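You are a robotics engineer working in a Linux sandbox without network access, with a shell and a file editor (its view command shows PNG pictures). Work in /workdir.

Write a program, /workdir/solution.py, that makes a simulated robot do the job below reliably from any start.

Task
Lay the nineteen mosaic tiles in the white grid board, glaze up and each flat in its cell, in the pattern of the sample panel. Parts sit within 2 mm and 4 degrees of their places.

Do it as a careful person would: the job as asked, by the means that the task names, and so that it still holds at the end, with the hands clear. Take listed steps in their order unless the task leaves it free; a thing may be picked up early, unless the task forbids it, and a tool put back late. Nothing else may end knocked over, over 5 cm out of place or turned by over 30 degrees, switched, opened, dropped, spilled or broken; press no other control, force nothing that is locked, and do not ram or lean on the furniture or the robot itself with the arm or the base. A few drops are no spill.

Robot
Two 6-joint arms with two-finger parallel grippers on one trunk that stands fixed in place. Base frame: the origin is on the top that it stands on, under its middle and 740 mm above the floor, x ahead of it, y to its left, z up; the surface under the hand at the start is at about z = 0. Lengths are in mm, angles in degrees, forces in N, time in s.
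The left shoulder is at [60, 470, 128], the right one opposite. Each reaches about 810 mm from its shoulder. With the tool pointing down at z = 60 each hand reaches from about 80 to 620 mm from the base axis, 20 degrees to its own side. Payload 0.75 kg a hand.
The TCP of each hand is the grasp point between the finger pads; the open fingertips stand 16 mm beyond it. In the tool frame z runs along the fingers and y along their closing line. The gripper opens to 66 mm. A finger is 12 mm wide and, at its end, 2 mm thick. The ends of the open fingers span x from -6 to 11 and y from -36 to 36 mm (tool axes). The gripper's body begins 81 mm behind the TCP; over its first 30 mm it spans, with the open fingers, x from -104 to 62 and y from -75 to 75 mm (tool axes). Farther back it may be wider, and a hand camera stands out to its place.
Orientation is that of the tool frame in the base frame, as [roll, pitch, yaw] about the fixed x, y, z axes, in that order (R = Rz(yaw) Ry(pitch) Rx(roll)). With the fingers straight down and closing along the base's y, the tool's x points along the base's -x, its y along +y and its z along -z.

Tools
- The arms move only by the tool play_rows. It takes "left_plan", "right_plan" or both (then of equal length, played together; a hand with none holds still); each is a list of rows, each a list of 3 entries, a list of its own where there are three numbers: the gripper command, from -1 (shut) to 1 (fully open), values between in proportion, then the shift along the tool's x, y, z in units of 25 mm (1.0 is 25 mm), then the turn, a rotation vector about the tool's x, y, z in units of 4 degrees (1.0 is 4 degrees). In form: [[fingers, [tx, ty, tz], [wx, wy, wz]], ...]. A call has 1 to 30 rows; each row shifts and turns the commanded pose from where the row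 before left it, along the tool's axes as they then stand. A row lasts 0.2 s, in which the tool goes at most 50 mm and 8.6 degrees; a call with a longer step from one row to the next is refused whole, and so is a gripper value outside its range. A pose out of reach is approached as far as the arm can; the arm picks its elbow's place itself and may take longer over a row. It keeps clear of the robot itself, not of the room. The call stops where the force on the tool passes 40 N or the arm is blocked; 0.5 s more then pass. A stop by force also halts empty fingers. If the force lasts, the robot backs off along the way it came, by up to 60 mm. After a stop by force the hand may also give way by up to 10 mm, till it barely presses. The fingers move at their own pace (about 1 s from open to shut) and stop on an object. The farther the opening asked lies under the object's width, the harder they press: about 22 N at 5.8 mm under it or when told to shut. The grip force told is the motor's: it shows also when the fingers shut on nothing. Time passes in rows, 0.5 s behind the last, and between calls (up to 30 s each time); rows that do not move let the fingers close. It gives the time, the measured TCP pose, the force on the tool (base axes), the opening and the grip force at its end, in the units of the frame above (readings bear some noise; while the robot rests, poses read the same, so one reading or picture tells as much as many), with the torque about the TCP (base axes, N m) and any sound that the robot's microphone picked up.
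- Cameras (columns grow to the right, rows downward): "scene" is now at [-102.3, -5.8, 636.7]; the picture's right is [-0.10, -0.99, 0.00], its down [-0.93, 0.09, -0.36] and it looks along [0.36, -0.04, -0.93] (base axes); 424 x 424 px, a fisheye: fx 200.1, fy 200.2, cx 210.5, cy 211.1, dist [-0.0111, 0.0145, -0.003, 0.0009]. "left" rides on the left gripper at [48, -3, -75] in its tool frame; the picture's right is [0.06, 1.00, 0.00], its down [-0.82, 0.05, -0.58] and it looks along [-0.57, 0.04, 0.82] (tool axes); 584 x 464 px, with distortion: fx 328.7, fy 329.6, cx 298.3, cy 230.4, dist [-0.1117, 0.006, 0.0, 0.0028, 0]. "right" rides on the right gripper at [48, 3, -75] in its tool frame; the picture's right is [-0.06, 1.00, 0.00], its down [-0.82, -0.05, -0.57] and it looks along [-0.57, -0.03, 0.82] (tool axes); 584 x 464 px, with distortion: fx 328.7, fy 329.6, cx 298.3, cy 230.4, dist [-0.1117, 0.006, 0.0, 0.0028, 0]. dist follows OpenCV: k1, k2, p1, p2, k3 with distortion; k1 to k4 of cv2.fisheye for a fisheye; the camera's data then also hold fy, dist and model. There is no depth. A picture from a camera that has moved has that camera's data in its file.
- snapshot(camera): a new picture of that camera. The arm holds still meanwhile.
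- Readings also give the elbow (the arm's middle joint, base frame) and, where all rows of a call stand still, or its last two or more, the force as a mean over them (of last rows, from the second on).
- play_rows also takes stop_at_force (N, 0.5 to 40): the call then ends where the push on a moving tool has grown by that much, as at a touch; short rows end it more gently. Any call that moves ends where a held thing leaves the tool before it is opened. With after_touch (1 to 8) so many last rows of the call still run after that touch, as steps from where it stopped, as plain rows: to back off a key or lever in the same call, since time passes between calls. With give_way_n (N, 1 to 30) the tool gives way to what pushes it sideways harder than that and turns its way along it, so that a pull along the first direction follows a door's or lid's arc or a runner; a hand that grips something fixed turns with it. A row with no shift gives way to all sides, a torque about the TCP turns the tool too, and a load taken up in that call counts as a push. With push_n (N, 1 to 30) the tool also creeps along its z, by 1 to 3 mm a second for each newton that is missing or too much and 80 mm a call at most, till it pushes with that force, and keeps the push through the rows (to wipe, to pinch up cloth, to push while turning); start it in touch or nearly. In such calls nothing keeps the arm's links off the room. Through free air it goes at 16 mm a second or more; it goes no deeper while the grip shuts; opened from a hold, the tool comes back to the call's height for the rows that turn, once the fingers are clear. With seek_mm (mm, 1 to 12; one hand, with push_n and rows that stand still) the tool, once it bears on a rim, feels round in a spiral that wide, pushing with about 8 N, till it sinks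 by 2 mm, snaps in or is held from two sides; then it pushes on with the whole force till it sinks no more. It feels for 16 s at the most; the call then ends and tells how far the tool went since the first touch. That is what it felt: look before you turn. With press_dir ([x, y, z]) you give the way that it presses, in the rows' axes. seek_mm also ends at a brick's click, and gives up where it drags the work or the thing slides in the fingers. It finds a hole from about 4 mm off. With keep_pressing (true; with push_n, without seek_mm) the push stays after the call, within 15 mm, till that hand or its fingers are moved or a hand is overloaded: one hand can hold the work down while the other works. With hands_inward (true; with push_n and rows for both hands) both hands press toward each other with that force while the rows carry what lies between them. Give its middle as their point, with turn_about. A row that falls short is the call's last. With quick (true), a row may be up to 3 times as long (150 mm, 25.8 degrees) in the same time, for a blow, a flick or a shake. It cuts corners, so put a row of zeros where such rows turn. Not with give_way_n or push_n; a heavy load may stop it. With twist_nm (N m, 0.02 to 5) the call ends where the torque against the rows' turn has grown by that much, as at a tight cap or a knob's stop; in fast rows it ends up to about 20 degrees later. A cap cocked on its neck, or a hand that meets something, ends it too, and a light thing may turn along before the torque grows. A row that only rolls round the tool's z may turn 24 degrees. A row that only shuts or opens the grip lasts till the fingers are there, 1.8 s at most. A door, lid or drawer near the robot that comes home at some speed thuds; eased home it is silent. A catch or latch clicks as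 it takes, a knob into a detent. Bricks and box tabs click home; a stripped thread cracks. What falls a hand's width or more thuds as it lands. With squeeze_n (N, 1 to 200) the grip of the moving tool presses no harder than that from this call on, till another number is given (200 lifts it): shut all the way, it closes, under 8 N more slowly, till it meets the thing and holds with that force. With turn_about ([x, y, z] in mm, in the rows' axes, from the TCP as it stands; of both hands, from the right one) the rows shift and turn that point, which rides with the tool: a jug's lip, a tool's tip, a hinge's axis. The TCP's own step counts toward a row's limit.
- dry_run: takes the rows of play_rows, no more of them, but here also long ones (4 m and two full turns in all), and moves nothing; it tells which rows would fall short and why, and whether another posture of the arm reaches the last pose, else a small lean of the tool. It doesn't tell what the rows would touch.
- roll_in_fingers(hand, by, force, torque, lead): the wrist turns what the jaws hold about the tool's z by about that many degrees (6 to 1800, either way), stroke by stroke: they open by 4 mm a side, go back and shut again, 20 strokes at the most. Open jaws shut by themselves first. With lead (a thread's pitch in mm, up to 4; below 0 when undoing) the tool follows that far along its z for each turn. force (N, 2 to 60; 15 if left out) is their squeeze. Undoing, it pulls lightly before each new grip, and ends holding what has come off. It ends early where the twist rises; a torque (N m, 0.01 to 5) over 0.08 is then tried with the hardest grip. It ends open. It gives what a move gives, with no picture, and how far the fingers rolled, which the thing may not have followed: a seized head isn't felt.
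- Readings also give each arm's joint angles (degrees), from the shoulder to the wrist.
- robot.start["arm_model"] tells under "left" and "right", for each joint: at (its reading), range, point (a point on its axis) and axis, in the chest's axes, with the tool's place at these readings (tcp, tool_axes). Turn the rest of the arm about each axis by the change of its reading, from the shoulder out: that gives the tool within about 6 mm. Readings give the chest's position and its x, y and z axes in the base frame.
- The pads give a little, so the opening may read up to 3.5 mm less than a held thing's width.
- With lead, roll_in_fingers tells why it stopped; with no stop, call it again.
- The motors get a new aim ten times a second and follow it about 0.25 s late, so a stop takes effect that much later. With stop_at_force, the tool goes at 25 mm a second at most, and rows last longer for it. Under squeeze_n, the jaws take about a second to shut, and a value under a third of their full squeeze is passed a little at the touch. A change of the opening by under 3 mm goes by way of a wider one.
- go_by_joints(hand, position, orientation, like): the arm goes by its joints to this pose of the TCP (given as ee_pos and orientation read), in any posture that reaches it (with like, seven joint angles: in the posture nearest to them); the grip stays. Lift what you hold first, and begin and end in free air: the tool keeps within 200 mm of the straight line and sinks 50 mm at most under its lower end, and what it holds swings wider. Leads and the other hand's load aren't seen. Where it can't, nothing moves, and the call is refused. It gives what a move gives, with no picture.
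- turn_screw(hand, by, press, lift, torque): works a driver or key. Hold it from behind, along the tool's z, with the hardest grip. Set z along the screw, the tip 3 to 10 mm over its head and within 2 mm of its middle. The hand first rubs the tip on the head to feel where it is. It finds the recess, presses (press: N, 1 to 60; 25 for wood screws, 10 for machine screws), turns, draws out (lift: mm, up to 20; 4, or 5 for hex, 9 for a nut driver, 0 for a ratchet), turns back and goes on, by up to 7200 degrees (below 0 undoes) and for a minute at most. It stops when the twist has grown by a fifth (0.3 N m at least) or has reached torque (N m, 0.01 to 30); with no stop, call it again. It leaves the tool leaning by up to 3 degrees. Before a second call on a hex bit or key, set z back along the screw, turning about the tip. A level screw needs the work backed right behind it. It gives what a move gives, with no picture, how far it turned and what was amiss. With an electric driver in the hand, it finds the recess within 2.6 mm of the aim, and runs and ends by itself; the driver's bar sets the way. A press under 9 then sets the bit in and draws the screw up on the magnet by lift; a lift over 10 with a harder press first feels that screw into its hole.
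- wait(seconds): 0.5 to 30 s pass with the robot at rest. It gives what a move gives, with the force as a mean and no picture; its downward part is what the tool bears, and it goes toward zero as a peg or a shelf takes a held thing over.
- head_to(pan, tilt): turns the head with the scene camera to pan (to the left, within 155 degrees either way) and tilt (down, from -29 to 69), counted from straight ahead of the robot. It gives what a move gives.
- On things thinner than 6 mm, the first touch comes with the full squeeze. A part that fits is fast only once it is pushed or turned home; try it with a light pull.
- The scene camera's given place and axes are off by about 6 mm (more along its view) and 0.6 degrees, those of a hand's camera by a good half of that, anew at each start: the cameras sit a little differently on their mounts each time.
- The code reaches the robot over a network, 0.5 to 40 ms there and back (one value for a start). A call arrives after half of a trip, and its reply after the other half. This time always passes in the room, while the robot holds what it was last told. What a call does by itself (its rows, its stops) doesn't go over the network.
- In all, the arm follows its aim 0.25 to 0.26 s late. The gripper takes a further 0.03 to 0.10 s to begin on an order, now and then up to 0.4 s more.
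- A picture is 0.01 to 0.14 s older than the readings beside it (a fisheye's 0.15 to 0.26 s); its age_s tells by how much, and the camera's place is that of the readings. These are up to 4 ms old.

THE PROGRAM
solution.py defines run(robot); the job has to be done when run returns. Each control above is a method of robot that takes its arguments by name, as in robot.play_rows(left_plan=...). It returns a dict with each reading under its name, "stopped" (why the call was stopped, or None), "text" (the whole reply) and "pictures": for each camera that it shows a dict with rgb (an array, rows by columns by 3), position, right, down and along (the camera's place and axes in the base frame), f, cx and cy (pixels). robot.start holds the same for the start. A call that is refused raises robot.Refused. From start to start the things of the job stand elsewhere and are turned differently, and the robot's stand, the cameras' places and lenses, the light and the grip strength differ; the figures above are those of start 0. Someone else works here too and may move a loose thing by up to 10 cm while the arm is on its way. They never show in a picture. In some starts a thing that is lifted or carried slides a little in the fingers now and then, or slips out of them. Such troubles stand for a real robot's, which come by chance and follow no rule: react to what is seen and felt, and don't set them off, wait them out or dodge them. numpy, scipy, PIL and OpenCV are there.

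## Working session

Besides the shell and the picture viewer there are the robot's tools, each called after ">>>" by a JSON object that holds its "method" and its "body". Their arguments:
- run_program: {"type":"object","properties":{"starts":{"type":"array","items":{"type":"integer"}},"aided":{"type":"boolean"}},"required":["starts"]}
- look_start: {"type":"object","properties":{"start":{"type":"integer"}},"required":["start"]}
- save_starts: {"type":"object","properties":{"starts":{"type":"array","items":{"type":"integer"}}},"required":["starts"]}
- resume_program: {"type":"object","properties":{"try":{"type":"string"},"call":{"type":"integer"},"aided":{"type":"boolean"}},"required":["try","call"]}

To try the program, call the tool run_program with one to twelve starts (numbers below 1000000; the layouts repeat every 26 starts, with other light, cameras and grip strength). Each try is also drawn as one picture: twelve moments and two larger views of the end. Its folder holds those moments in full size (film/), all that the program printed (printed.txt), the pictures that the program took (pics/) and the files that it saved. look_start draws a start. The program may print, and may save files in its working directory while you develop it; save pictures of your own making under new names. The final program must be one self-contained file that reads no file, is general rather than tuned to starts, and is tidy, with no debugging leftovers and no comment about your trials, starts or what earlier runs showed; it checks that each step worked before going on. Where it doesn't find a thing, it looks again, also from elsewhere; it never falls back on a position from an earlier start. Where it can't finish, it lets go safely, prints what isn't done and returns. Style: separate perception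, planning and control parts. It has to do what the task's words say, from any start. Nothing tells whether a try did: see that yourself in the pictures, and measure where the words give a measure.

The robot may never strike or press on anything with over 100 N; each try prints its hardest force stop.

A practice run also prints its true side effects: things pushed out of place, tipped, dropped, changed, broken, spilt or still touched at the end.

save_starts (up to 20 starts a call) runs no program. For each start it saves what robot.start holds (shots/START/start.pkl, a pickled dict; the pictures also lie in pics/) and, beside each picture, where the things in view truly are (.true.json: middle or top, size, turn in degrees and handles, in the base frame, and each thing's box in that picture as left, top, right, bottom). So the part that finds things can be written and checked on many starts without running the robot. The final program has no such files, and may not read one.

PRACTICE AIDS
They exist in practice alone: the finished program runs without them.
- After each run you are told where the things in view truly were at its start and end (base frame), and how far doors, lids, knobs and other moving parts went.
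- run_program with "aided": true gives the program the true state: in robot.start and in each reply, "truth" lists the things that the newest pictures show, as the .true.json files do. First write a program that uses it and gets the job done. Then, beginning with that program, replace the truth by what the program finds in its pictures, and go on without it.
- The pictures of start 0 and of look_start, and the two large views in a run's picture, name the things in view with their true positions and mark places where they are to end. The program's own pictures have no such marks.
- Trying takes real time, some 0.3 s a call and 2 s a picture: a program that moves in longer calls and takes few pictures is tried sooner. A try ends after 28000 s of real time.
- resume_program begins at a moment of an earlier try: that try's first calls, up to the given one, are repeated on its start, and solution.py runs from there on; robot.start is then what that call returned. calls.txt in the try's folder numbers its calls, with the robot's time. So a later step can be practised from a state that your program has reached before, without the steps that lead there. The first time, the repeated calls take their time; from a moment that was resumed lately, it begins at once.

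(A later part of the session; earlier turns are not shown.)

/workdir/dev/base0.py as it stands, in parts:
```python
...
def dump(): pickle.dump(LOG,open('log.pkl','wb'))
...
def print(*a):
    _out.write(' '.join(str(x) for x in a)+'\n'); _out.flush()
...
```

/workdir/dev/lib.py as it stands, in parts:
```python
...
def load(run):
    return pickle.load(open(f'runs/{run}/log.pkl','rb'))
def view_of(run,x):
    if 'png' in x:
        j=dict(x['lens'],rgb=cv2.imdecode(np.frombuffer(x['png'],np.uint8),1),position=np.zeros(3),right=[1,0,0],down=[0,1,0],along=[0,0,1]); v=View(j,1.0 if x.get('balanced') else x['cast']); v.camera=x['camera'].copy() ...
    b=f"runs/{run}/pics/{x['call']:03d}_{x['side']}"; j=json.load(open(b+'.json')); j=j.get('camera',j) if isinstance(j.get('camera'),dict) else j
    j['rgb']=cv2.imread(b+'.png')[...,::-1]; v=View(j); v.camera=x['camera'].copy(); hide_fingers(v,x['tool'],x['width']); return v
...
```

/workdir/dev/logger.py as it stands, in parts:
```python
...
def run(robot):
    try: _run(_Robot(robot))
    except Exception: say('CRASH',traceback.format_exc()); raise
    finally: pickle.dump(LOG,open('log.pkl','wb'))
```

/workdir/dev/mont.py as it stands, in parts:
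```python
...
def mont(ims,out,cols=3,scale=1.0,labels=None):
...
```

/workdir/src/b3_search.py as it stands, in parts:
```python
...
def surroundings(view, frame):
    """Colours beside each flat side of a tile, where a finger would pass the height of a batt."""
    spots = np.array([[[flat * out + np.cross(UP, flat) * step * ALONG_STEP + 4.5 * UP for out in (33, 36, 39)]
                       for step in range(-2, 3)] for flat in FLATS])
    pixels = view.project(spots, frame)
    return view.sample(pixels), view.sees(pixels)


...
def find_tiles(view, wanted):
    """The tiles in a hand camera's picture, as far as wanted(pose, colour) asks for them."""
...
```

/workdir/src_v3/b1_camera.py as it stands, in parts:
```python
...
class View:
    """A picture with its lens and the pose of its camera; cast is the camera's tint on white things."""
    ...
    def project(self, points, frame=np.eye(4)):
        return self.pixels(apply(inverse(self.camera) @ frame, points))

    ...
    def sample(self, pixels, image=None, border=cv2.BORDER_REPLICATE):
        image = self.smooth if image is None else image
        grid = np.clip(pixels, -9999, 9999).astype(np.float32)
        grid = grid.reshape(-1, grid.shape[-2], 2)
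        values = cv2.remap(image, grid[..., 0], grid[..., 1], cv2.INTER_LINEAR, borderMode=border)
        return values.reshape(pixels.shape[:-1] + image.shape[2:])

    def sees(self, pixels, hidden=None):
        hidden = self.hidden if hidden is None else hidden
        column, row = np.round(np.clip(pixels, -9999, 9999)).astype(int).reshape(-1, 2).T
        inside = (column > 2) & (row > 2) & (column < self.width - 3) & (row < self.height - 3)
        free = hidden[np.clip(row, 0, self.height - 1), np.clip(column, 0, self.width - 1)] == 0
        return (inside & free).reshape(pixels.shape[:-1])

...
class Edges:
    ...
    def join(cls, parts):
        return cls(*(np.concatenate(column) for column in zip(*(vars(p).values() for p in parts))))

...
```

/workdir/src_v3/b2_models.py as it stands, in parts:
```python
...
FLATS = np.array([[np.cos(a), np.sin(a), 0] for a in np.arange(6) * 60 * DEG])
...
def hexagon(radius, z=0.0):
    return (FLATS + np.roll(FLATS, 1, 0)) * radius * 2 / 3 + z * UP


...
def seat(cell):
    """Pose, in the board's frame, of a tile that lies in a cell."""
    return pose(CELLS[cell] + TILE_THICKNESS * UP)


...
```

```bash
cd /workdir && cat > dev/raw.py <<'E'
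import sys,glob,cv2,numpy as np
sys.path.insert(0,'dev'); from mont import mont
sc=float(sys.argv[1]); cols=int(sys.argv[2]); ims=[]; labs=[]
for a in sys.argv[3:]:
    if ':' in a: run,a=a.split(':')
    fs=[f for f in glob.glob(f'runs/{run}/pics/*.png') if 'scene' not in f]
    f=min(fs,key=lambda f:abs(int(f.split('/')[-1].split('_')[0])-int(a)))
    ims.append((255*(cv2.imread(f)/255)**.75).astype(np.uint8)); labs.append(run[4:]+':'+f.split('/')[-1][:-4])
mont(ims,'v/a.png',cols,sc,labs)
E
rm -f v/a.png; python3 dev/raw.py 0.7 3 016_start16:468 1101 1103 679 1315 1317; grep -E "^\[(46[4-9]|47[0-9]|6[0-7][0-9]|130[0-9]|129[0-9])\]" runs/016_start16/out.txt | grep -E "tile (white|orange)" | cut -c1-120 | tail -32
```

```text
[468]   tile white [ 384.7 -153.7   23.6] 1 d 159 err [ 2.6  0.3 -1.7] true tilt 0
[470]   tile orange [ 384.8 -154.5   22. ] 0 d 318 err [ 2.8 -0.5 -3.3] true tilt 0
[472]   tile white [ 506.7 -248.    22.7] 0 d 446 err [ 4.7 -1.  -2.6] true tilt 0
[472]   tile orange [ 387.1 -154.    20.6] 0 d 420 err [ 5.1  0.  -4.6] true tilt 0
[474]   tile orange [ 386.1 -154.1   22.6] 0 d 347 err [ 4.1 -0.1 -2.7] true tilt 0
[478]   tile white [444.8 324.   28.2] 1 d 350 err [-3.3  5.1  3. ] true tilt 0
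[605]   tile white [190.9 395.3  13.9] 0 d 297 err [-0.1  6.3  3.7] true tilt 0
[605]   tile white [445.4 322.6  22.2] 0 d 357 err [-2.6  3.6 -3. ] true tilt 0
[607]   tile white [193.5 390.7  14.6] 1 d 281 err [2.5 1.7 4.4] true tilt 0
[607]   tile white [362.9  77.5  19.7] 1 d 378 err [ 23.  -43.5  -6.5] true tilt 0
[611]   tile orange [ 385.2 -158.9   17.4] 0 d 377 err [ 3.2 -4.8 -7.8] true tilt 0
[611]   tile white [364.6  75.9  19.6] 21 d 237 err [ 25.1 -47.   -6.3] true tilt 0
[611]   tile white [195.1  89.4  20.4] 1 d 287 err [-3.8  0.4 -5.8] true tilt 0
[611]   tile white [ 504.6 -245.5   23.3] 0 d 467 err [ 2.7  1.5 -1.9] true tilt 0
[611]   tile white [ 225.7 -307.3   18.2] 0 d 520 err [ 0.7 -8.3 -7.1] true tilt 0
[615]   tile white [361.5  67.   23.4] 1 d 339 err [ 21.4 -54.   -2.9] true tilt 0
[617]   tile white [ 504.2 -247.1   22.7] 0 d 276 err [ 2.2 -0.1 -2.6] true tilt 0
[617]   tile orange [ 383.9 -154.1   21.7] 0 d 262 err [ 1.9 -0.1 -3.6] true tilt 0
[625]   tile orange [ 387.5 -152.1   21. ] 0 d 392 err [ 5.5  1.9 -4.3] true tilt 0
[627]   tile white [366.7  75.   15.8] 1 d 451 err [ 26.6 -46.1 -10.4] true tilt 0
[627]   tile orange [ 386.9 -152.9   22.8] 0 d 345 err [ 4.9  1.1 -2.4] true tilt 0
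[631]   tile orange [ 383.6 -153.4   23.5] 0 d 228 err [ 1.6  0.6 -1.8] true tilt 0
[633]   tile white [362.   67.4  25.5] 1 d 220 err [ 22.  -53.6  -0.7] true tilt 0
[637]   tile white [368.5  77.5  28. ] 1 d 269 err [ 28.5 -43.6   1.7] true tilt 0
[639]   tile white [449.4 323.1  27.4] 0 d 258 err [1.4 4.1 2.2] true tilt 0
[652]   tile white [500.  402.4  14.7] 43 d 457 err [48.4 83.6 -9.1] true tilt 0
[654]   tile white [445.3 323.5  26.1] 0 d 359 err [-2.7  4.5  0.9] true tilt 0
[656]   tile white [447.2 322.1  25.2] 0 d 253 err [-0.8  3.2 -0.1] true tilt 0
[670]   tile orange [ 383.8 -153.8   19.9] 0 d 313 err [ 1.8  0.3 -5.3] true tilt 0
[679]   tile white [365.   75.9  24.8] 12 d 161 err [ 24.2 -45.7  -1.4] true tilt 0
```

View /workdir/v/a.png

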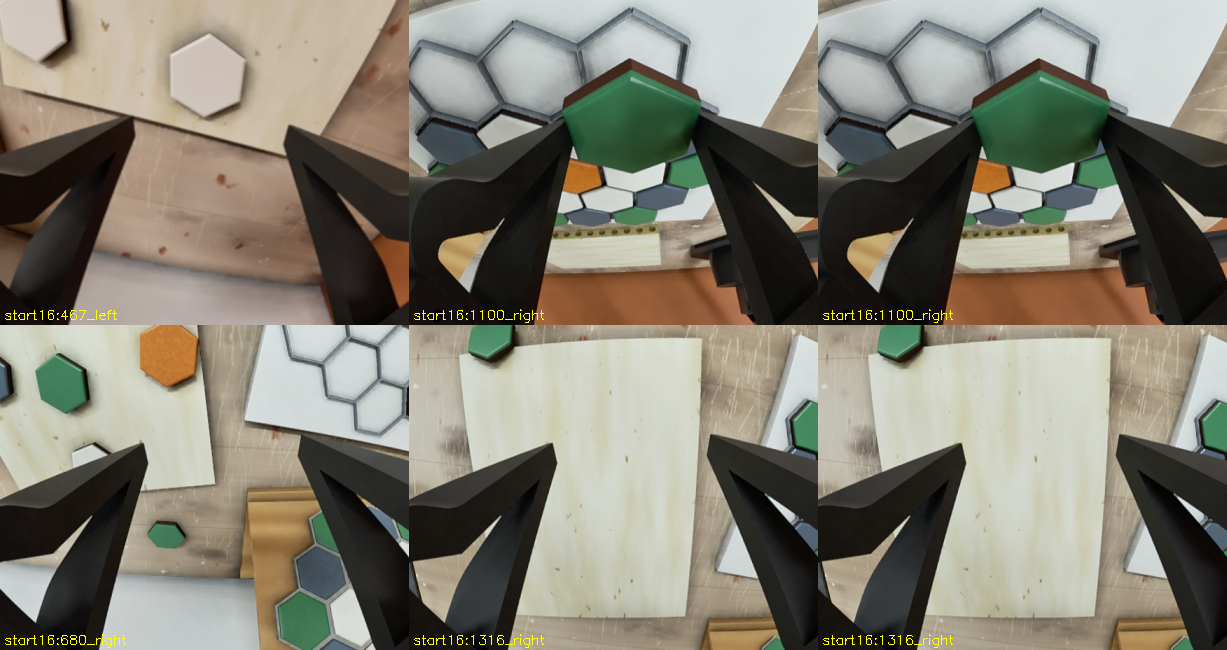

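```bash
cd /workdir && sed -n '1,6p;466,470p;1100,1103p' runs/016_start16/calls.txt; wc -l runs/016_start16/calls.txt; ls runs/016_start16/pics | grep png | sort -n | sed -n '1,12p' | tr '\n' ' '; ls runs/016_start16/pics | grep png | sort -n | tail -3; grep -c snapshot runs/016_start16/calls.txt; python3 - <<'E'
import pickle,pickletools
d=open('/workdir/runs/016_start16/log.pkl','rb').read(); print(len(d), d.count(b'\x89PNG'))
E
```

```text
1 1.4 s go_by_joints
2 2.5 s go_by_joints
3 3.7 s head_to
4 3.7 s snapshot
5 11.3 s play_rows
6 11.4 s snapshot
466 629.2 s play_rows
467 631.1 s play_rows
468 631.2 s snapshot
469 637.9 s play_rows
470 638.0 s snapshot
1100 1654.7 s play_rows
1101 1654.8 s snapshot
1102 1657.4 s play_rows
1103 1657.5 s snapshot
1547 runs/016_start16/calls.txt
000_left.png 000_right.png 000_scene.png 004_scene.png 007_right.png 010_right.png 012_right.png 015_right.png 019_right.png 021_right.png 028_left.png 032_left.png 1606_right.png
1608_right.png
1610_right.png
486
7612187 19
```

```bash
cd /workdir && cat > dev/raw.py <<'E'
import sys,glob,cv2,numpy as np
sys.path.insert(0,'dev'); from mont import mont
def picmap(run):
    calls=[int(l.split()[0]) for l in open(f'runs/{run}/calls.txt') if 'snapshot' in l]
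    fs=sorted([f for f in glob.glob(f'runs/{run}/pics/*.png') if '/000_' not in f],key=lambda f:int(f.split('/')[-1].split('_')[0]))
    return dict(zip(calls,fs))
if __name__=='__main__':
  sc=float(sys.argv[1]); cols=int(sys.argv[2]); ims=[]; labs=[]
  for a in sys.argv[3:]:
    if ':' in a: run,a=a.split(':')
    M=picmap(run); c=min(M,key=lambda c:abs(c-int(a)))
    ims.append(cv2.resize((255*(cv2.imread(M[c])/255)**.75).astype(np.uint8),(584,464))); labs.append(run[4:]+':'+str(c))
  mont(ims,'v/a.png',cols,sc,labs)
E
rm -f v/a.png; python3 dev/raw.py 0.7 3 016_start16:468 1101 1103 679 1315 1317
```

```text
(no output)
```

View /workdir/v/a.png

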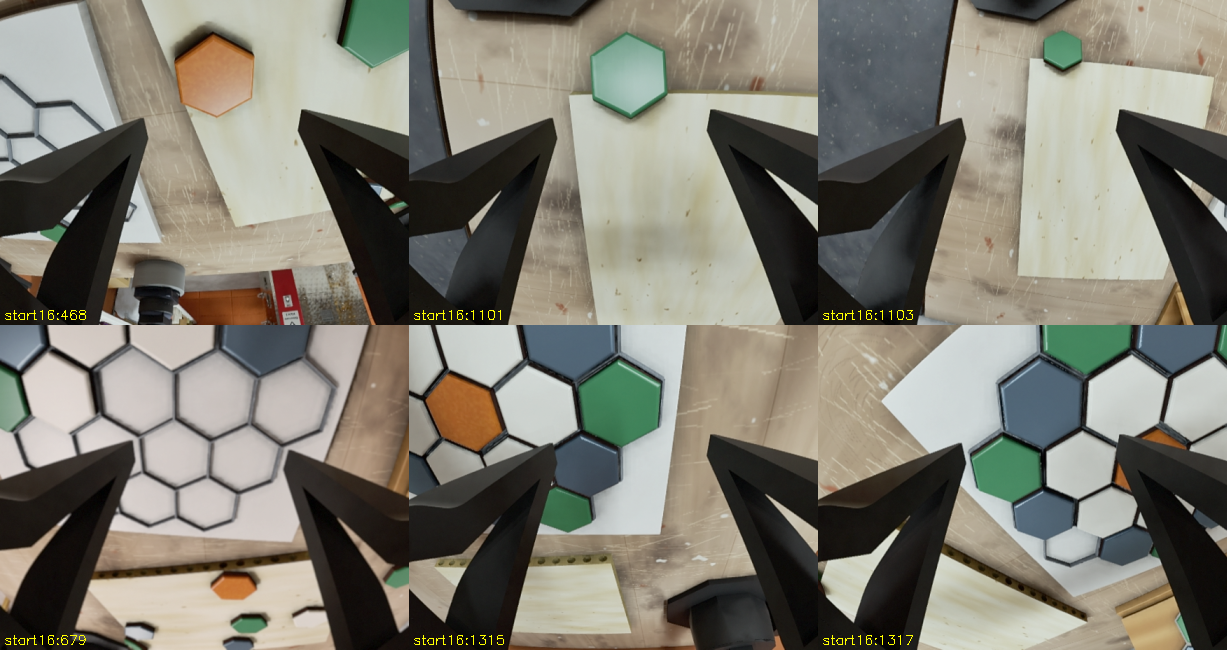

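```bash
cd /workdir && f() { grep -E "^\[($2)\]" runs/016_start$1/out.txt | grep -v "board fit\|  tile \|held fit\|held kept\|apparent\|opening" | cut -c1-${3:-170}; echo; }; f 21 "38[0-9]|41[5-9]|42[0-2]|45[3-5]|57[6-8]" 420; f 19 "19[0-9]|86[0-7]|87[0-9]"; f 22 "95[8-9]|96[0-5]"; f 23 "73[6-9]|74[0-4]"; f 9 "60[6-9]|61[0-3]|84[0-8]"; f 4 "75[8-9]|76[0-6]|83[0-8]|84[0-9]"
```

```text
[384] TEXT left joints allow a turn about the tool's z of: [170.0, -170.0] | the left upper arm leant on something, up to 42 N | hardest press of base, trunk or arm so far: 39 N | stops so far: 1 | stopped in row 12 (left hand): the arm was blocked (upper arm on something outside); the commanded pose is now the measured one
[386] SETBACK the left arm was stopped: stopped in row 12 (left hand): the arm was blocked (upper arm on something outside); the commanded pose is now the measured one
[419] SETBACK the left arm fell short of its aim
[420] TEXT left joints allow a turn about the tool's z of: [170.0, -180.0] | hardest press of base, trunk or arm so far: 39 N | stops so far: 2, the hardest at 40 N | stopped in row 4 (left hand): the force on the tool passed its limit at 40 N (the readings are from after the stop); the commanded pose is now the measured one
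[422] SETBACK the left arm was stopped: stopped in row 4 (left hand): the force on the tool passed its limit at 40 N (the readings are from after the stop); the commanded pose is now the measured one
[453] TEXT left joints allow a turn about the tool's z of: [170.0, -170.0] | hardest press of base, trunk or arm so far: 39 N | stops so far: 3, the hardest at 40 N | stopped in row 8 (left hand): the force on the tool passed its limit at 40 N (the readings are from after the stop); the commanded pose is now the measured one
[455] SETBACK the left arm was stopped: stopped in row 8 (left hand): the force on the tool passed its limit at 40 N (the readings are from after the stop); the commanded pose is now the measured one
[576] TEXT left joints allow a turn about the tool's z of: [170.0, -170.0] | the left upper arm leant on something, up to 68 N | hardest press of base, trunk or arm so far: 67 N | stops so far: 7, the hardest at 40 N | stopped in row 9 (left hand): the arm was blocked (upper arm on something outside); the commanded pose is now the measured one
[578] SETBACK the left arm was stopped: stopped in row 9 (left hand): the arm was blocked (upper arm on something outside); the commanded pose is now the measured one

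[191]   board [367.7  45.   16. ] 89.4 0.35
[191] SEATING 15 blue [-0.3 -0.3 -0.5] [0.  0.  0.5] true [315.0, 129.0, 21.0] tilt 0
[191] MOVE 2 left blue [207.7 449.4   6.3] tilt 0 grip 20 1 0 cell 17 cost 3.6
[193]   aim 3.7 6.0 [0.5 0.1 0.6 0.  0.1 0.3] Grip(flat=1, pitch=np.float64(0.3490658503988659), slide=1, twist=0)
[195]   near [ 1.4  0.6 -1.1] 0.3 [206.6 451.7  10.1]
[197] TEXT left joints allow a turn about the tool's z of: [20.0, -100.0] | stops so far: 1, the hardest at 40 N | stopped in row 1 (left hand): the force on the tool pas
[199] SETBACK the left arm was stopped: stopped in row 1 (left hand): the force on the tool passed its limit at 40 N (the readings are from after the stop); the commanded
[862]   settled 2 0.5 [-0.5  0.1  0.3  0.   0.1 -0. ]
[865] TEXT left joints allow a turn about the tool's z of: [160.0, -190.0] | stops so far: 2, the hardest at 40 N | stopped in row 1 (left hand): the force on the tool pa
[867] SETBACK the left arm was stopped: stopped in row 1 (left hand): the force on the tool passed its limit at 40 N (the readings are from after the stop); the commanded
[871]   aim 11.4 11.4 [0.5 0.1 0.6 0.  0.1 0.1] Grip(flat=1, pitch=np.float64(0.4363323129985824), slide=1, twist=0)
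[873]   near [-0.5 -0.1 -0.4] 0.2 [207.  451.7  10.2]
[875]   settled 1 0.24 [-0.2  0.  -0.3 -0.4 -0.1  0.1]
[877] TEXT left joints allow a turn about the tool's z of: [160.0, -190.0] | stops so far: 3, the hardest at 40 N | stopped in row 1 (left hand): the force on the tool pa
[879] SETBACK the left arm was stopped: stopped in row 1 (left hand): the force on the tool passed its limit at 40 N (the readings are from after the stop); the commanded

[959]   aim 1.4 1.4 [0.2 0.1 0.  0.  0.  0. ] Grip(flat=1, pitch=np.float64(0.17453292519943295), slide=0, twist=0.0)
[961]   near [-0.4  0.4 -0.5] 0.1 [181.4 370.5  10.6]
[963] TEXT left joints allow a turn about the tool's z of: [30.0, -50.0] | stops so far: 1, the hardest at 40 N | stopped in row 1 (left hand): the force on the tool pass
[965] SETBACK the left arm was stopped: stopped in row 1 (left hand): the force on the tool passed its limit at 40 N (the readings are from after the stop); the commanded

[736]   near [ 2.4 -0.6  0.2] 0.2 [ 194.8 -372.7    8.5]
[742] TEXT right joints allow a turn about the tool's z of: [190.0, -150.0] | stops so far: 1, the hardest at 40 N | stopped in row 1 (right hand): the force on the tool 
[744] SETBACK the right arm was stopped: stopped in row 1 (right hand): the force on the tool passed its limit at 40 N (the readings are from after the stop); the command

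[606]   settled 1 0.77 [ 0.  -0.3  1.2 -0.3 -0.5 -0.1]
[611] TEXT left joints allow a turn about the tool's z of: [30.0, -60.0] | stops so far: 1, the hardest at 40 N | stopped in row 1 (left hand): the force on the tool pass
[613] SETBACK the left arm was stopped: stopped in row 1 (left hand): the force on the tool passed its limit at 40 N (the readings are from after the stop); the commanded
[841]   settled 4 2.63 [ 1.4  1.   4.  -0.1  1.4  0.1]
[842]   settled 0 0.61 [-1.   0.1 -0.5 -0.1 -0.3  0.1]
[845]   held tips [ 0.9  0.  -5.8] pitch 28.9 roll -1.1 yaw -8.5 w 52.4
[848] SETBACK lay: the right arm fell short of its aim

[759]   aim 18.3 18.3 [0.1 0.1 1.  1.  0.5 0.1] Grip(flat=3, pitch=np.float64(0.3490658503988659), slide=1, twist=0)
[761]   near [-1.6 -1.  -1.1] 0.4 [ 103.6 -338.7    7.4]
[763]   settled 1 0.79 [-0.  -0.8  0.4  0.1  0.3  0. ]
[764] TEXT right joints allow a turn about the tool's z of: [170.0, -170.0] | stops so far: 1, the hardest at 48 N | stopped in row 3 (right hand): the force on the tool 
[766] SETBACK the right arm was stopped: stopped in row 3 (right hand): the force on the tool passed its limit at 48 N (the readings are from after the stop); the command
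[831]   aim 22.3 22.3 [0.1 0.2 1.  1.  0.5 0.1] Grip(flat=3, pitch=np.float64(0.3490658503988659), slide=1, twist=0)
[833]   near [-1.4 -0.3 -0.9] 0.4 [ 103.5 -338.5    7.4]
[835]   settled 1 0.56 [ 0.4 -0.4  0.3  0.5  0.   0.1]
[836] TEXT right joints allow a turn about the tool's z of: [170.0, -170.0] | stops so far: 2, the hardest at 48 N | stopped in row 3 (right hand): the force on the tool 
[838] SETBACK the right arm was stopped: stopped in row 3 (right hand): the force on the tool passed its limit at 41 N (the readings are from after the stop); the command
[840] MOVE 17 right blue [ 103.5 -338.5    7.4] tilt 0 grip 20 1 0 cell 6 cost 32.8
[842]   aim 26.3 26.3 [0.1 0.2 1.  1.  0.5 0.1] Grip(flat=3, pitch=np.float64(0.3490658503988659), slide=1, twist=0)
[844]   near [-0.6 -0.9 -0.8] 0.3 [ 103.6 -338.3    7.5]
[846]   settled 1 0.39 [ 0.2  0.  -0.6  0.5  0.2  0. ]
[847] TEXT right joints allow a turn about the tool's z of: [170.0, -170.0] | stops so far: 3, the hardest at 48 N | stopped in row 3 (right hand): the force on the tool 
[849] SETBACK the right arm was stopped: stopped in row 3 (right hand): the force on the tool passed its limit at 43 N (the readings are from after the stop); the command
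```

```bash
cd /workdir && rm -f v/a.png; python3 dev/raw.py 0.52 4 016_start19:193 195 016_start22:959 961 016_start23:734 736 016_start4:759 761 016_start9:602 604 839 844; grep -E "^\[(3[3-8][0-9])\]" runs/016_start21/out.txt | grep -E "SETBACK|searched|MOVE" | cut -c1-130; ls runs/016_start21/film; grep -E "^\[(60[0-9])\]" runs/016_start9/out.txt | grep -E "MOVE|aim|near"; grep -E "^\[(73[0-6])\]" runs/016_start23/out.txt | grep -E "MOVE|aim|near"
```

```text
[333] SETBACK lay: the right arm was stopped: stopped in row 7 (right hand): the held thing left the tool; the commanded pose is n
[333] SETBACK the right arm was stopped: stopped in row 7 (right hand): the held thing left the tool; the commanded pose is now th
[386] SETBACK the left arm was stopped: stopped in row 12 (left hand): the arm was blocked (upper arm on something outside); the c
00_0s.png
01_57s.png
02_99s.png
03_176s.png
04_256s.png
05_412s.png
06_575s.png
07_840s.png
08_991s.png
09_1209s.png
10_1414s.png
11_1716s.png
[600]   aim 10.1 6.9 [0.9 0.1 0.  0.7 0.5 0. ] Grip(flat=1, pitch=np.float64(0.3490658503988659), slide=0, twist=0.0)
[600] MOVE 14 left white [195.5 409.6  10.4] tilt 0 grip 10 1 0 cell 4 cost 7.4
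[602]   aim 7.5 7.5 [0.9 0.1 0.  0.7 0.5 0. ] Grip(flat=1, pitch=np.float64(0.17453292519943295), slide=1, twist=0)
[604]   near [-0.9  1.8 -1.7] 0.4 [195.9 409.4  10.1]
[732] MOVE 15 right green [ 194.3 -377.2    3.4] tilt 0 grip 20 0 0 cell 2 cost 5.8
[734]   aim 2.2 2.2 [0.  0.  0.5 0.  0.1 0.8] Grip(flat=3, pitch=np.float64(0.3490658503988659), slide=0, twist=0.0)
[736]   near [ 2.4 -0.6  0.2] 0.2 [ 194.8 -372.7    8.5]
```

View /workdir/v/a.png

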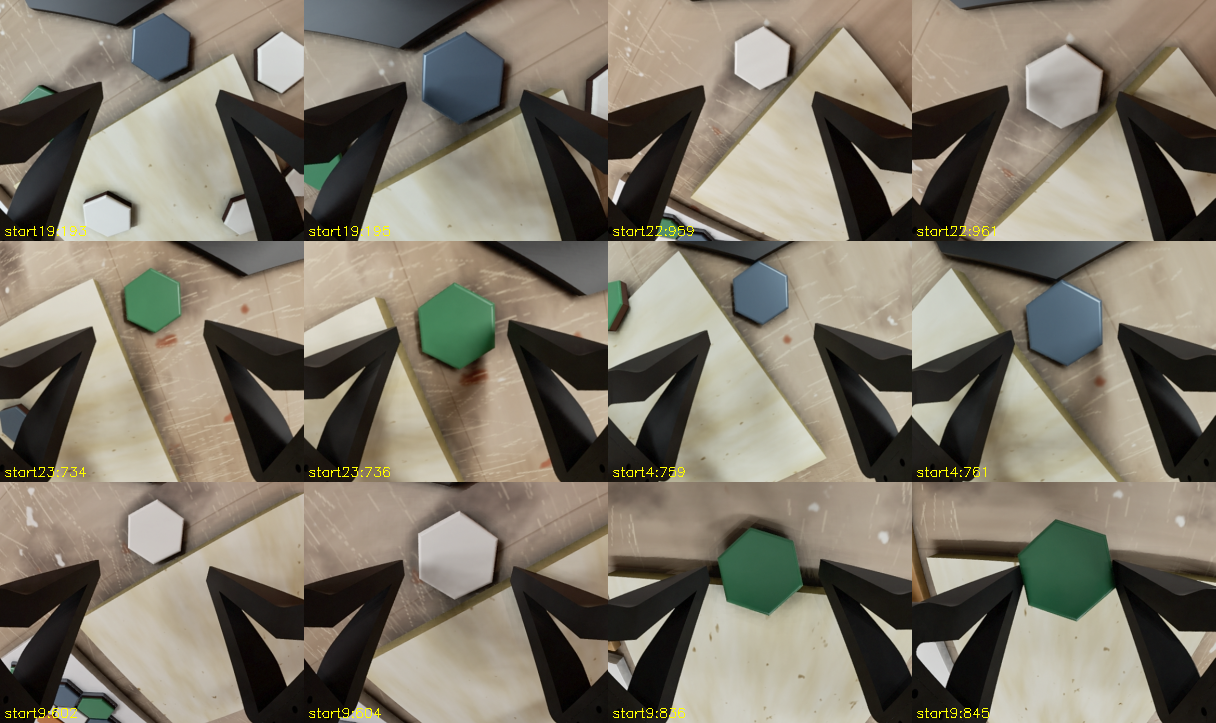

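View /workdir/runs/016_start21/film.png

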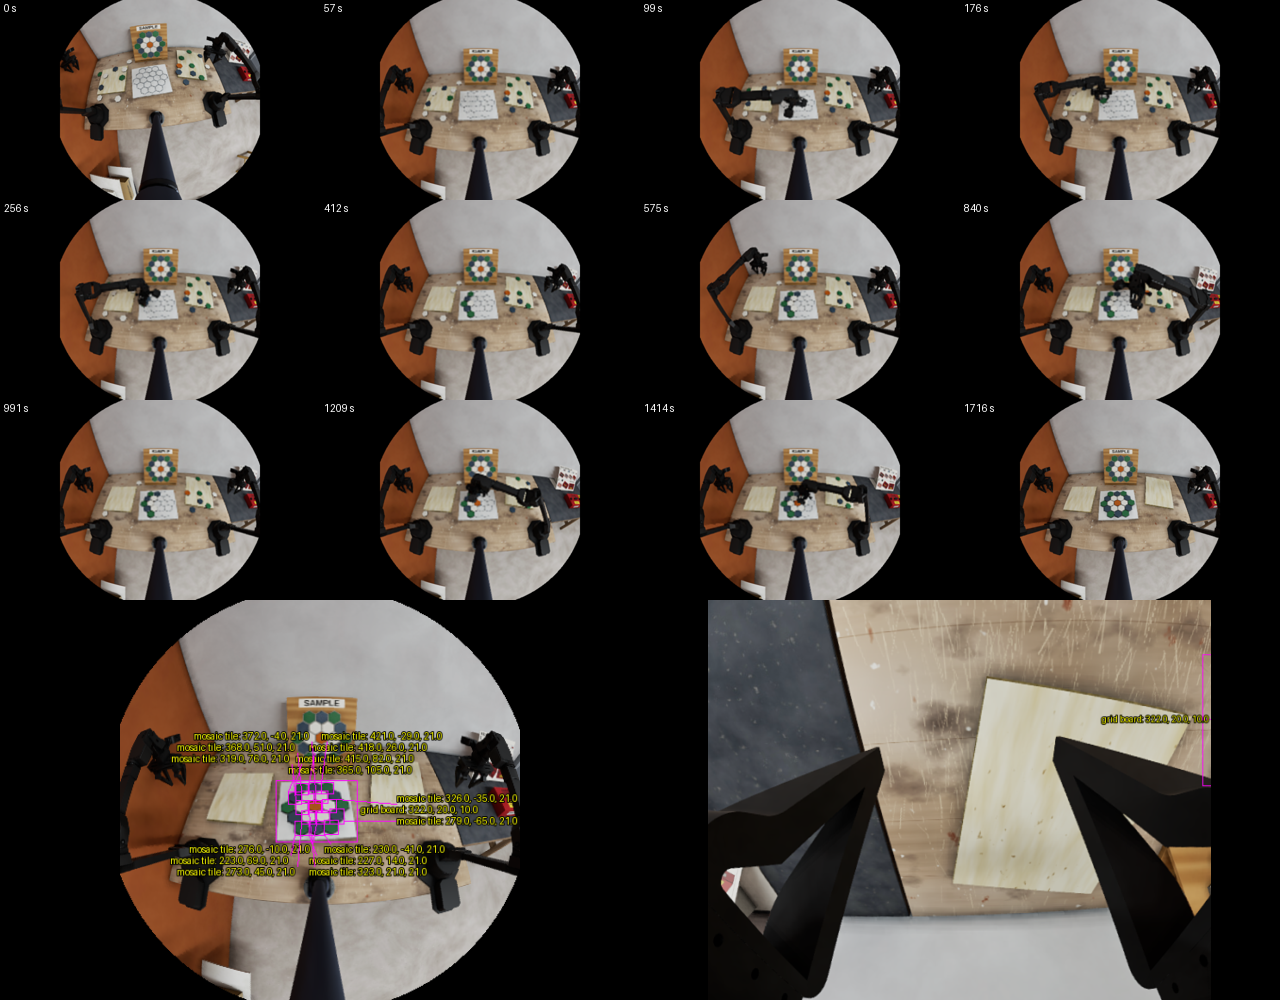

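```bash
cd /workdir && cat > dev/t43.py <<'E'
exec(open('dev/lib.py').read())
T=pickle.load(open('dev/layouts.pkl','rb')); ims=[]; labs=[]
for s in range(26):
    st=pickle.load(open(f"shots/{s}/start.pkl",'rb')); v=View(st['pictures']['scene'])
    X,Y=np.meshgrid(np.arange(800,-300,-5.),np.arange(900,-900,-5.),indexing='ij')
    im=v.sample(v.project(np.dstack([X,Y,0*X])),v.rgb); 
    e=[]
    for x in (-20,200,450):
        i=int((800-x)/5); row=im[i-3:i+4].mean(0); r=row[:,0]/(row[:,2]+5); ys=Y[0]
        k=np.flatnonzero((r>2.6)&(ys>480)); e.append(int(ys[k].min()) if len(k) else None)
    tiles=[t['centre'] for t in T[s][0] if 'tile' in t['name']]
    print(s,e,'max tile y',max(t[1] for t in tiles),'min',min(t[1] for t in tiles),'maxx',max(t[0] for t in tiles),'start elbow',st['left_elbow'][1],st['right_elbow'][1],'hand',st['left_ee_pos'][1],st['right_ee_pos'][1])
    im=(255*(im[...,::-1]/255)**.75).astype(np.uint8)
    for y in (605,-605): cv2.line(im,(int((900-y)/5),0),(int((900-y)/5),220),(255,0,255),1)
    if s in(0,1,5,10,11,14,17,18,20,21,22,24): ims.append(im); labs.append(str(s))
mont(ims,'v/a.png',4,1,labs)
E
rm -f v/a.png; python3 dev/t43.py
```

```text
0 [710, 710, 715] max tile y 546.0 min -403.0 maxx 624.0 start elbow 261.4 -472.2 hand 32.5 -300.0
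1 [715, 715, 710] max tile y 577.0 min -407.0 maxx 561.0 start elbow 497.5 -454.2 hand 606.9 -286.1
2 [760, 760, 755] max tile y 521.0 min -399.0 maxx 639.0 start elbow 263.1 -447.5 hand 5.5 -269.6
3 [750, 630, 750] max tile y 426.0 min -413.0 maxx 506.0 start elbow 235.8 -478.5 hand -7.4 -365.0
4 [750, 745, 745] max tile y 594.0 min -411.0 maxx 555.0 start elbow 470.7 -474.6 hand 470.1 -338.7
5 [665, 665, 665] max tile y 532.0 min -452.0 maxx 607.0 start elbow 468.6 -477.7 hand 470.4 -377.7
6 [740, 745, 895] max tile y 603.0 min -398.0 maxx 639.0 start elbow 303.2 -429.3 hand 67.8 -241.6
7 [765, 765, 765] max tile y 562.0 min -406.0 maxx 593.0 start elbow 468.3 -481.4 hand 469.6 -374.0
8 [695, 695, 695] max tile y 551.0 min -455.0 maxx 621.0 start elbow 467.7 -480.4 hand 469.9 -379.1
9 [735, 740, 740] max tile y 601.0 min -403.0 maxx 574.0 start elbow 276.7 -473.8 hand 41.5 -363.3
10 [750, 750, 745] max tile y 603.0 min -411.0 maxx 563.0 start elbow 468.9 -474.9 hand 470.8 -338.3
11 [650, 645, 650] max tile y 487.0 min -505.0 maxx 587.0 start elbow 471.3 -483.5 hand 470.5 -347.1
12 [None, 730, 735] max tile y 600.0 min -411.0 maxx 601.0 start elbow 471.7 -498.3 hand 469.6 -388.8
13 [735, 605, 735] max tile y 506.0 min -391.0 maxx 627.0 start elbow 259.2 -433.6 hand 4.2 -219.9
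14 [750, 750, 750] max tile y 578.0 min -389.0 maxx 637.0 start elbow 497.0 -446.0 hand 619.3 -334.8
15 [735, 740, 745] max tile y 601.0 min -405.0 maxx 565.0 start elbow 470.8 -473.6 hand 469.5 -364.3
16 [740, 745, 745] max tile y 593.0 min -429.0 maxx 567.0 start elbow 473.4 -474.2 hand 471.1 -411.8
17 [760, 770, 775] max tile y 544.0 min -402.0 maxx 531.0 start elbow 240.0 -458.8 hand -7.3 -285.5
18 [680, 685, 695] max tile y 536.0 min -455.0 maxx 565.0 start elbow 469.7 -464.8 hand 470.7 -293.6
19 [690, 690, 785] max tile y 547.0 min -461.0 maxx 620.0 start elbow 267.8 -471.8 hand 10.7 -323.5
20 [730, 730, 730] max tile y 525.0 min -400.0 maxx 565.0 start elbow 259.1 -455.4 hand 30.2 -281.2
21 [625, 620, 620] max tile y 528.0 min -545.0 maxx 575.0 start elbow 463.1 -494.2 hand 543.5 -377.4
22 [655, 655, 655] max tile y 502.0 min -513.0 maxx 581.0 start elbow 469.9 -475.8 hand 470.7 -333.7
23 [700, 700, 700] max tile y 566.0 min -460.0 maxx 623.0 start elbow 468.0 -468.2 hand 469.2 -465.9
24 [715, 720, 815] max tile y 587.0 min -323.0 maxx 577.0 start elbow 305.7 -448.6 hand 66.6 -269.4
25 [750, 750, 755] max tile y 597.0 min -458.0 maxx 570.0 start elbow 243.2 -473.6 hand -5.8 -457.8
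```

View /workdir/v/a.png

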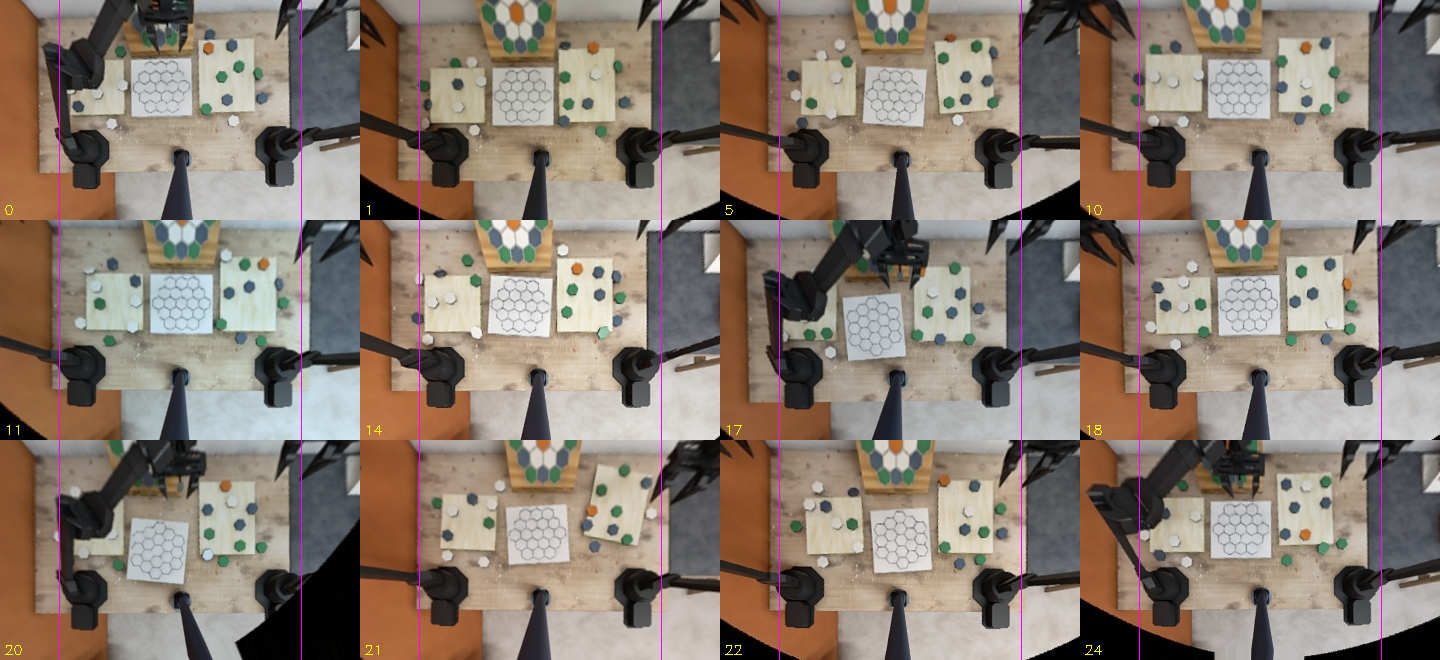

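```bash
cd /workdir && cat > dev/t44.py <<'E'
# collect colour samples from the 013 logs
exec(open('dev/lib.py').read())
import re
out=[]
PTS=np.concatenate([np.zeros((1,3))]+[hexagon(r) for r in (6,12,18)]+[FLATS*r for r in (10,16,21)])
for run in sorted(glob.glob('runs/013_start*'))[int(sys.argv[1])::2]:
    run=run[5:]; L=load(run); moves=[(int(m[1]),m[2]) for l in open(f'runs/{run}/out.txt') if (m:=re.match(r'\[(\d+)\] MOVE \d+ \w+ (\w+)',l))]
    tilecalls={int(m[1]) for l in open(f'runs/{run}/out.txt') if (m:=re.match(r'\[(\d+)\]   tile ',l))}
    for x in L['looks']:
        v=None
        def add(kind,frame,colour):
            px=v.project(PTS,frame); seen=v.sees(px)
            if seen.sum()<20: return
            cs,ss=surroundings(v,frame)
            out.append(dict(run=run,call=x['call'],kind=kind,colour=colour,place=frame[:3,3],pix=v.sample(px)[seen],ground=np.percentile(cs[ss].max(1),75) if ss.any() else 150,top=np.percentile(v.rgb[::4,::4].min(2)[v.hidden[::4,::4]==0],[75,90,97]),d=np.linalg.norm(frame[:3,3]-v.camera[:3,3])))
        if 'held' in x:
            v=view_of(run,x); add('held',x['tool']@x['held'],[c for k,c in moves if k<=x['call']][-1])
        elif 'seating' in x:
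            v=view_of(run,x)
            for c,col in x['laid'].items(): add('laid',x['seating'][3]@seat(c),col)
        elif x['call'] in tilecalls:
            v=view_of(run,x)
            for t in find_tiles(v,lambda f,c:np.linalg.norm(f[:2,3]-x['board'][:2,3])>175 and not(f[0,3]>480 and abs(f[1,3]-90)<190)): add('loose',t.frame,t.colour)
pickle.dump(out,open(f'dev/colours{sys.argv[1]}.pkl','wb'))
E
(python3 dev/t44.py 0 > /tmp/c0.txt 2>&1 &); cat > dev/t45.py <<'E'
exec(open('dev/lib.py').read())
def table_edge(view, outward, nearest, span):
    distances = np.arange(nearest - 10, 900, 2.5)
    points = distances[:, None, None] * outward + np.linspace(*span, 60)[:, None] * np.abs(outward)[[1, 0, 2]]
    logs = np.log(view.sample(view.project(points)) + 20)
    step = np.linalg.norm(np.median(logs[8:] - logs[:-8], 1), axis=1)
    return distances[4:-4],step
for run in sorted(glob.glob('runs/01[36]_start*')):
    b=run+'/pics/004_scene'; j=json.load(open(b+'.json')); j=j.get('camera',j) if isinstance(j.get('camera'),dict) else j
    j['rgb']=cv2.imread(b+'.png')[...,::-1]; v=View(j); s=run[5:].ljust(12)
    for o,n,sp in (((0,1,0),570,(0,650)),((0,-1,0),520,(0,650)),((1,0,0),620,(-500,550))):
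        d,st=table_edge(v,np.array(o,float),n,sp); pk=[i for i in range(1,len(d)-1) if st[i]==st[max(i-6,0):i+7].max() and st[i]>0.06]
        s+=' | '+' '.join(f'{d[i]:.0f}:{st[i]:.2f}' for i in pk[:3]).ljust(28)
    print(s)
E
python3 dev/t45.py; python3 dev/t44.py 1; cat /tmp/c0.txt
```

```text
Traceback (most recent call last):
  File "/workdir/dev/t45.py", line 9, in <module>
    b=run+'/pics/004_scene'; j=json.load(open(b+'.json')); j=j.get('camera',j) if isinstance(j.get('camera'),dict) else j
                                         ~~~~^^^^^^^^^^^
FileNotFoundError: [Errno 2] No such file or directory: 'runs/013_start0/pics/004_scene.json'
```

```bash
cd /workdir; ls; wc -l src/*.py; cat dev/build.sh; ls dev | head -100; cat /tmp/c0.txt | tail -5; ls -la dev/colours*.pkl
```

```text
__pycache__
dev
pics
runs
shots
solution.py
src
src_v1
src_v2
src_v3
start0
v
  160 src/a_geometry.py
  196 src/b1_camera.py
  145 src/b2_models.py
  340 src/b3_search.py
  297 src/c_planning.py
  171 src/d_control.py
  536 src/e_task.py
 1845 total
#!/bin/bash
cd /workdir
if [ "$1" = final ]; then cat src/*.py | grep -v '^ *trace(' > solution.py
else cat src/*.py dev/logger.py $@ > solution.py; fi
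python3 -m py_compile solution.py && wc -l solution.py
base0.py
build.sh
cal.pkl
colours1.pkl
exp4.py
exp5.py
exp6.py
exp7.py
exp8.py
fr.pkl
geo0.py
kin0.py
layouts.pkl
lib.py
lint.py
logger.py
mont.py
plot.py
raw.py
seat.pkl
show.py
sum.sh
t1.py
t10.py
t11.py
t12.py
t13.py
t14.py
t15.py
t16.py
t17.py
t18.py
t19.py
t2.py
t20.py
t21.py
t22.py
t23.py
t24.py
t25.py
t26.py
t27.py
t28.py
t29.py
t3.py
t30.py
t31.py
t32.py
t33.py
t34.py
t35.py
t36.py
t37.py
t38.py
t39.py
t4.py
t40.py
t41.py
t42.py
t43.py
t44.py
t45.py
t5.py
t6.py
t7.py
t8.py
t9.py
-rw-r--r-- 1 agent agent 1626150 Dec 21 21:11 dev/colours1.pkl
```

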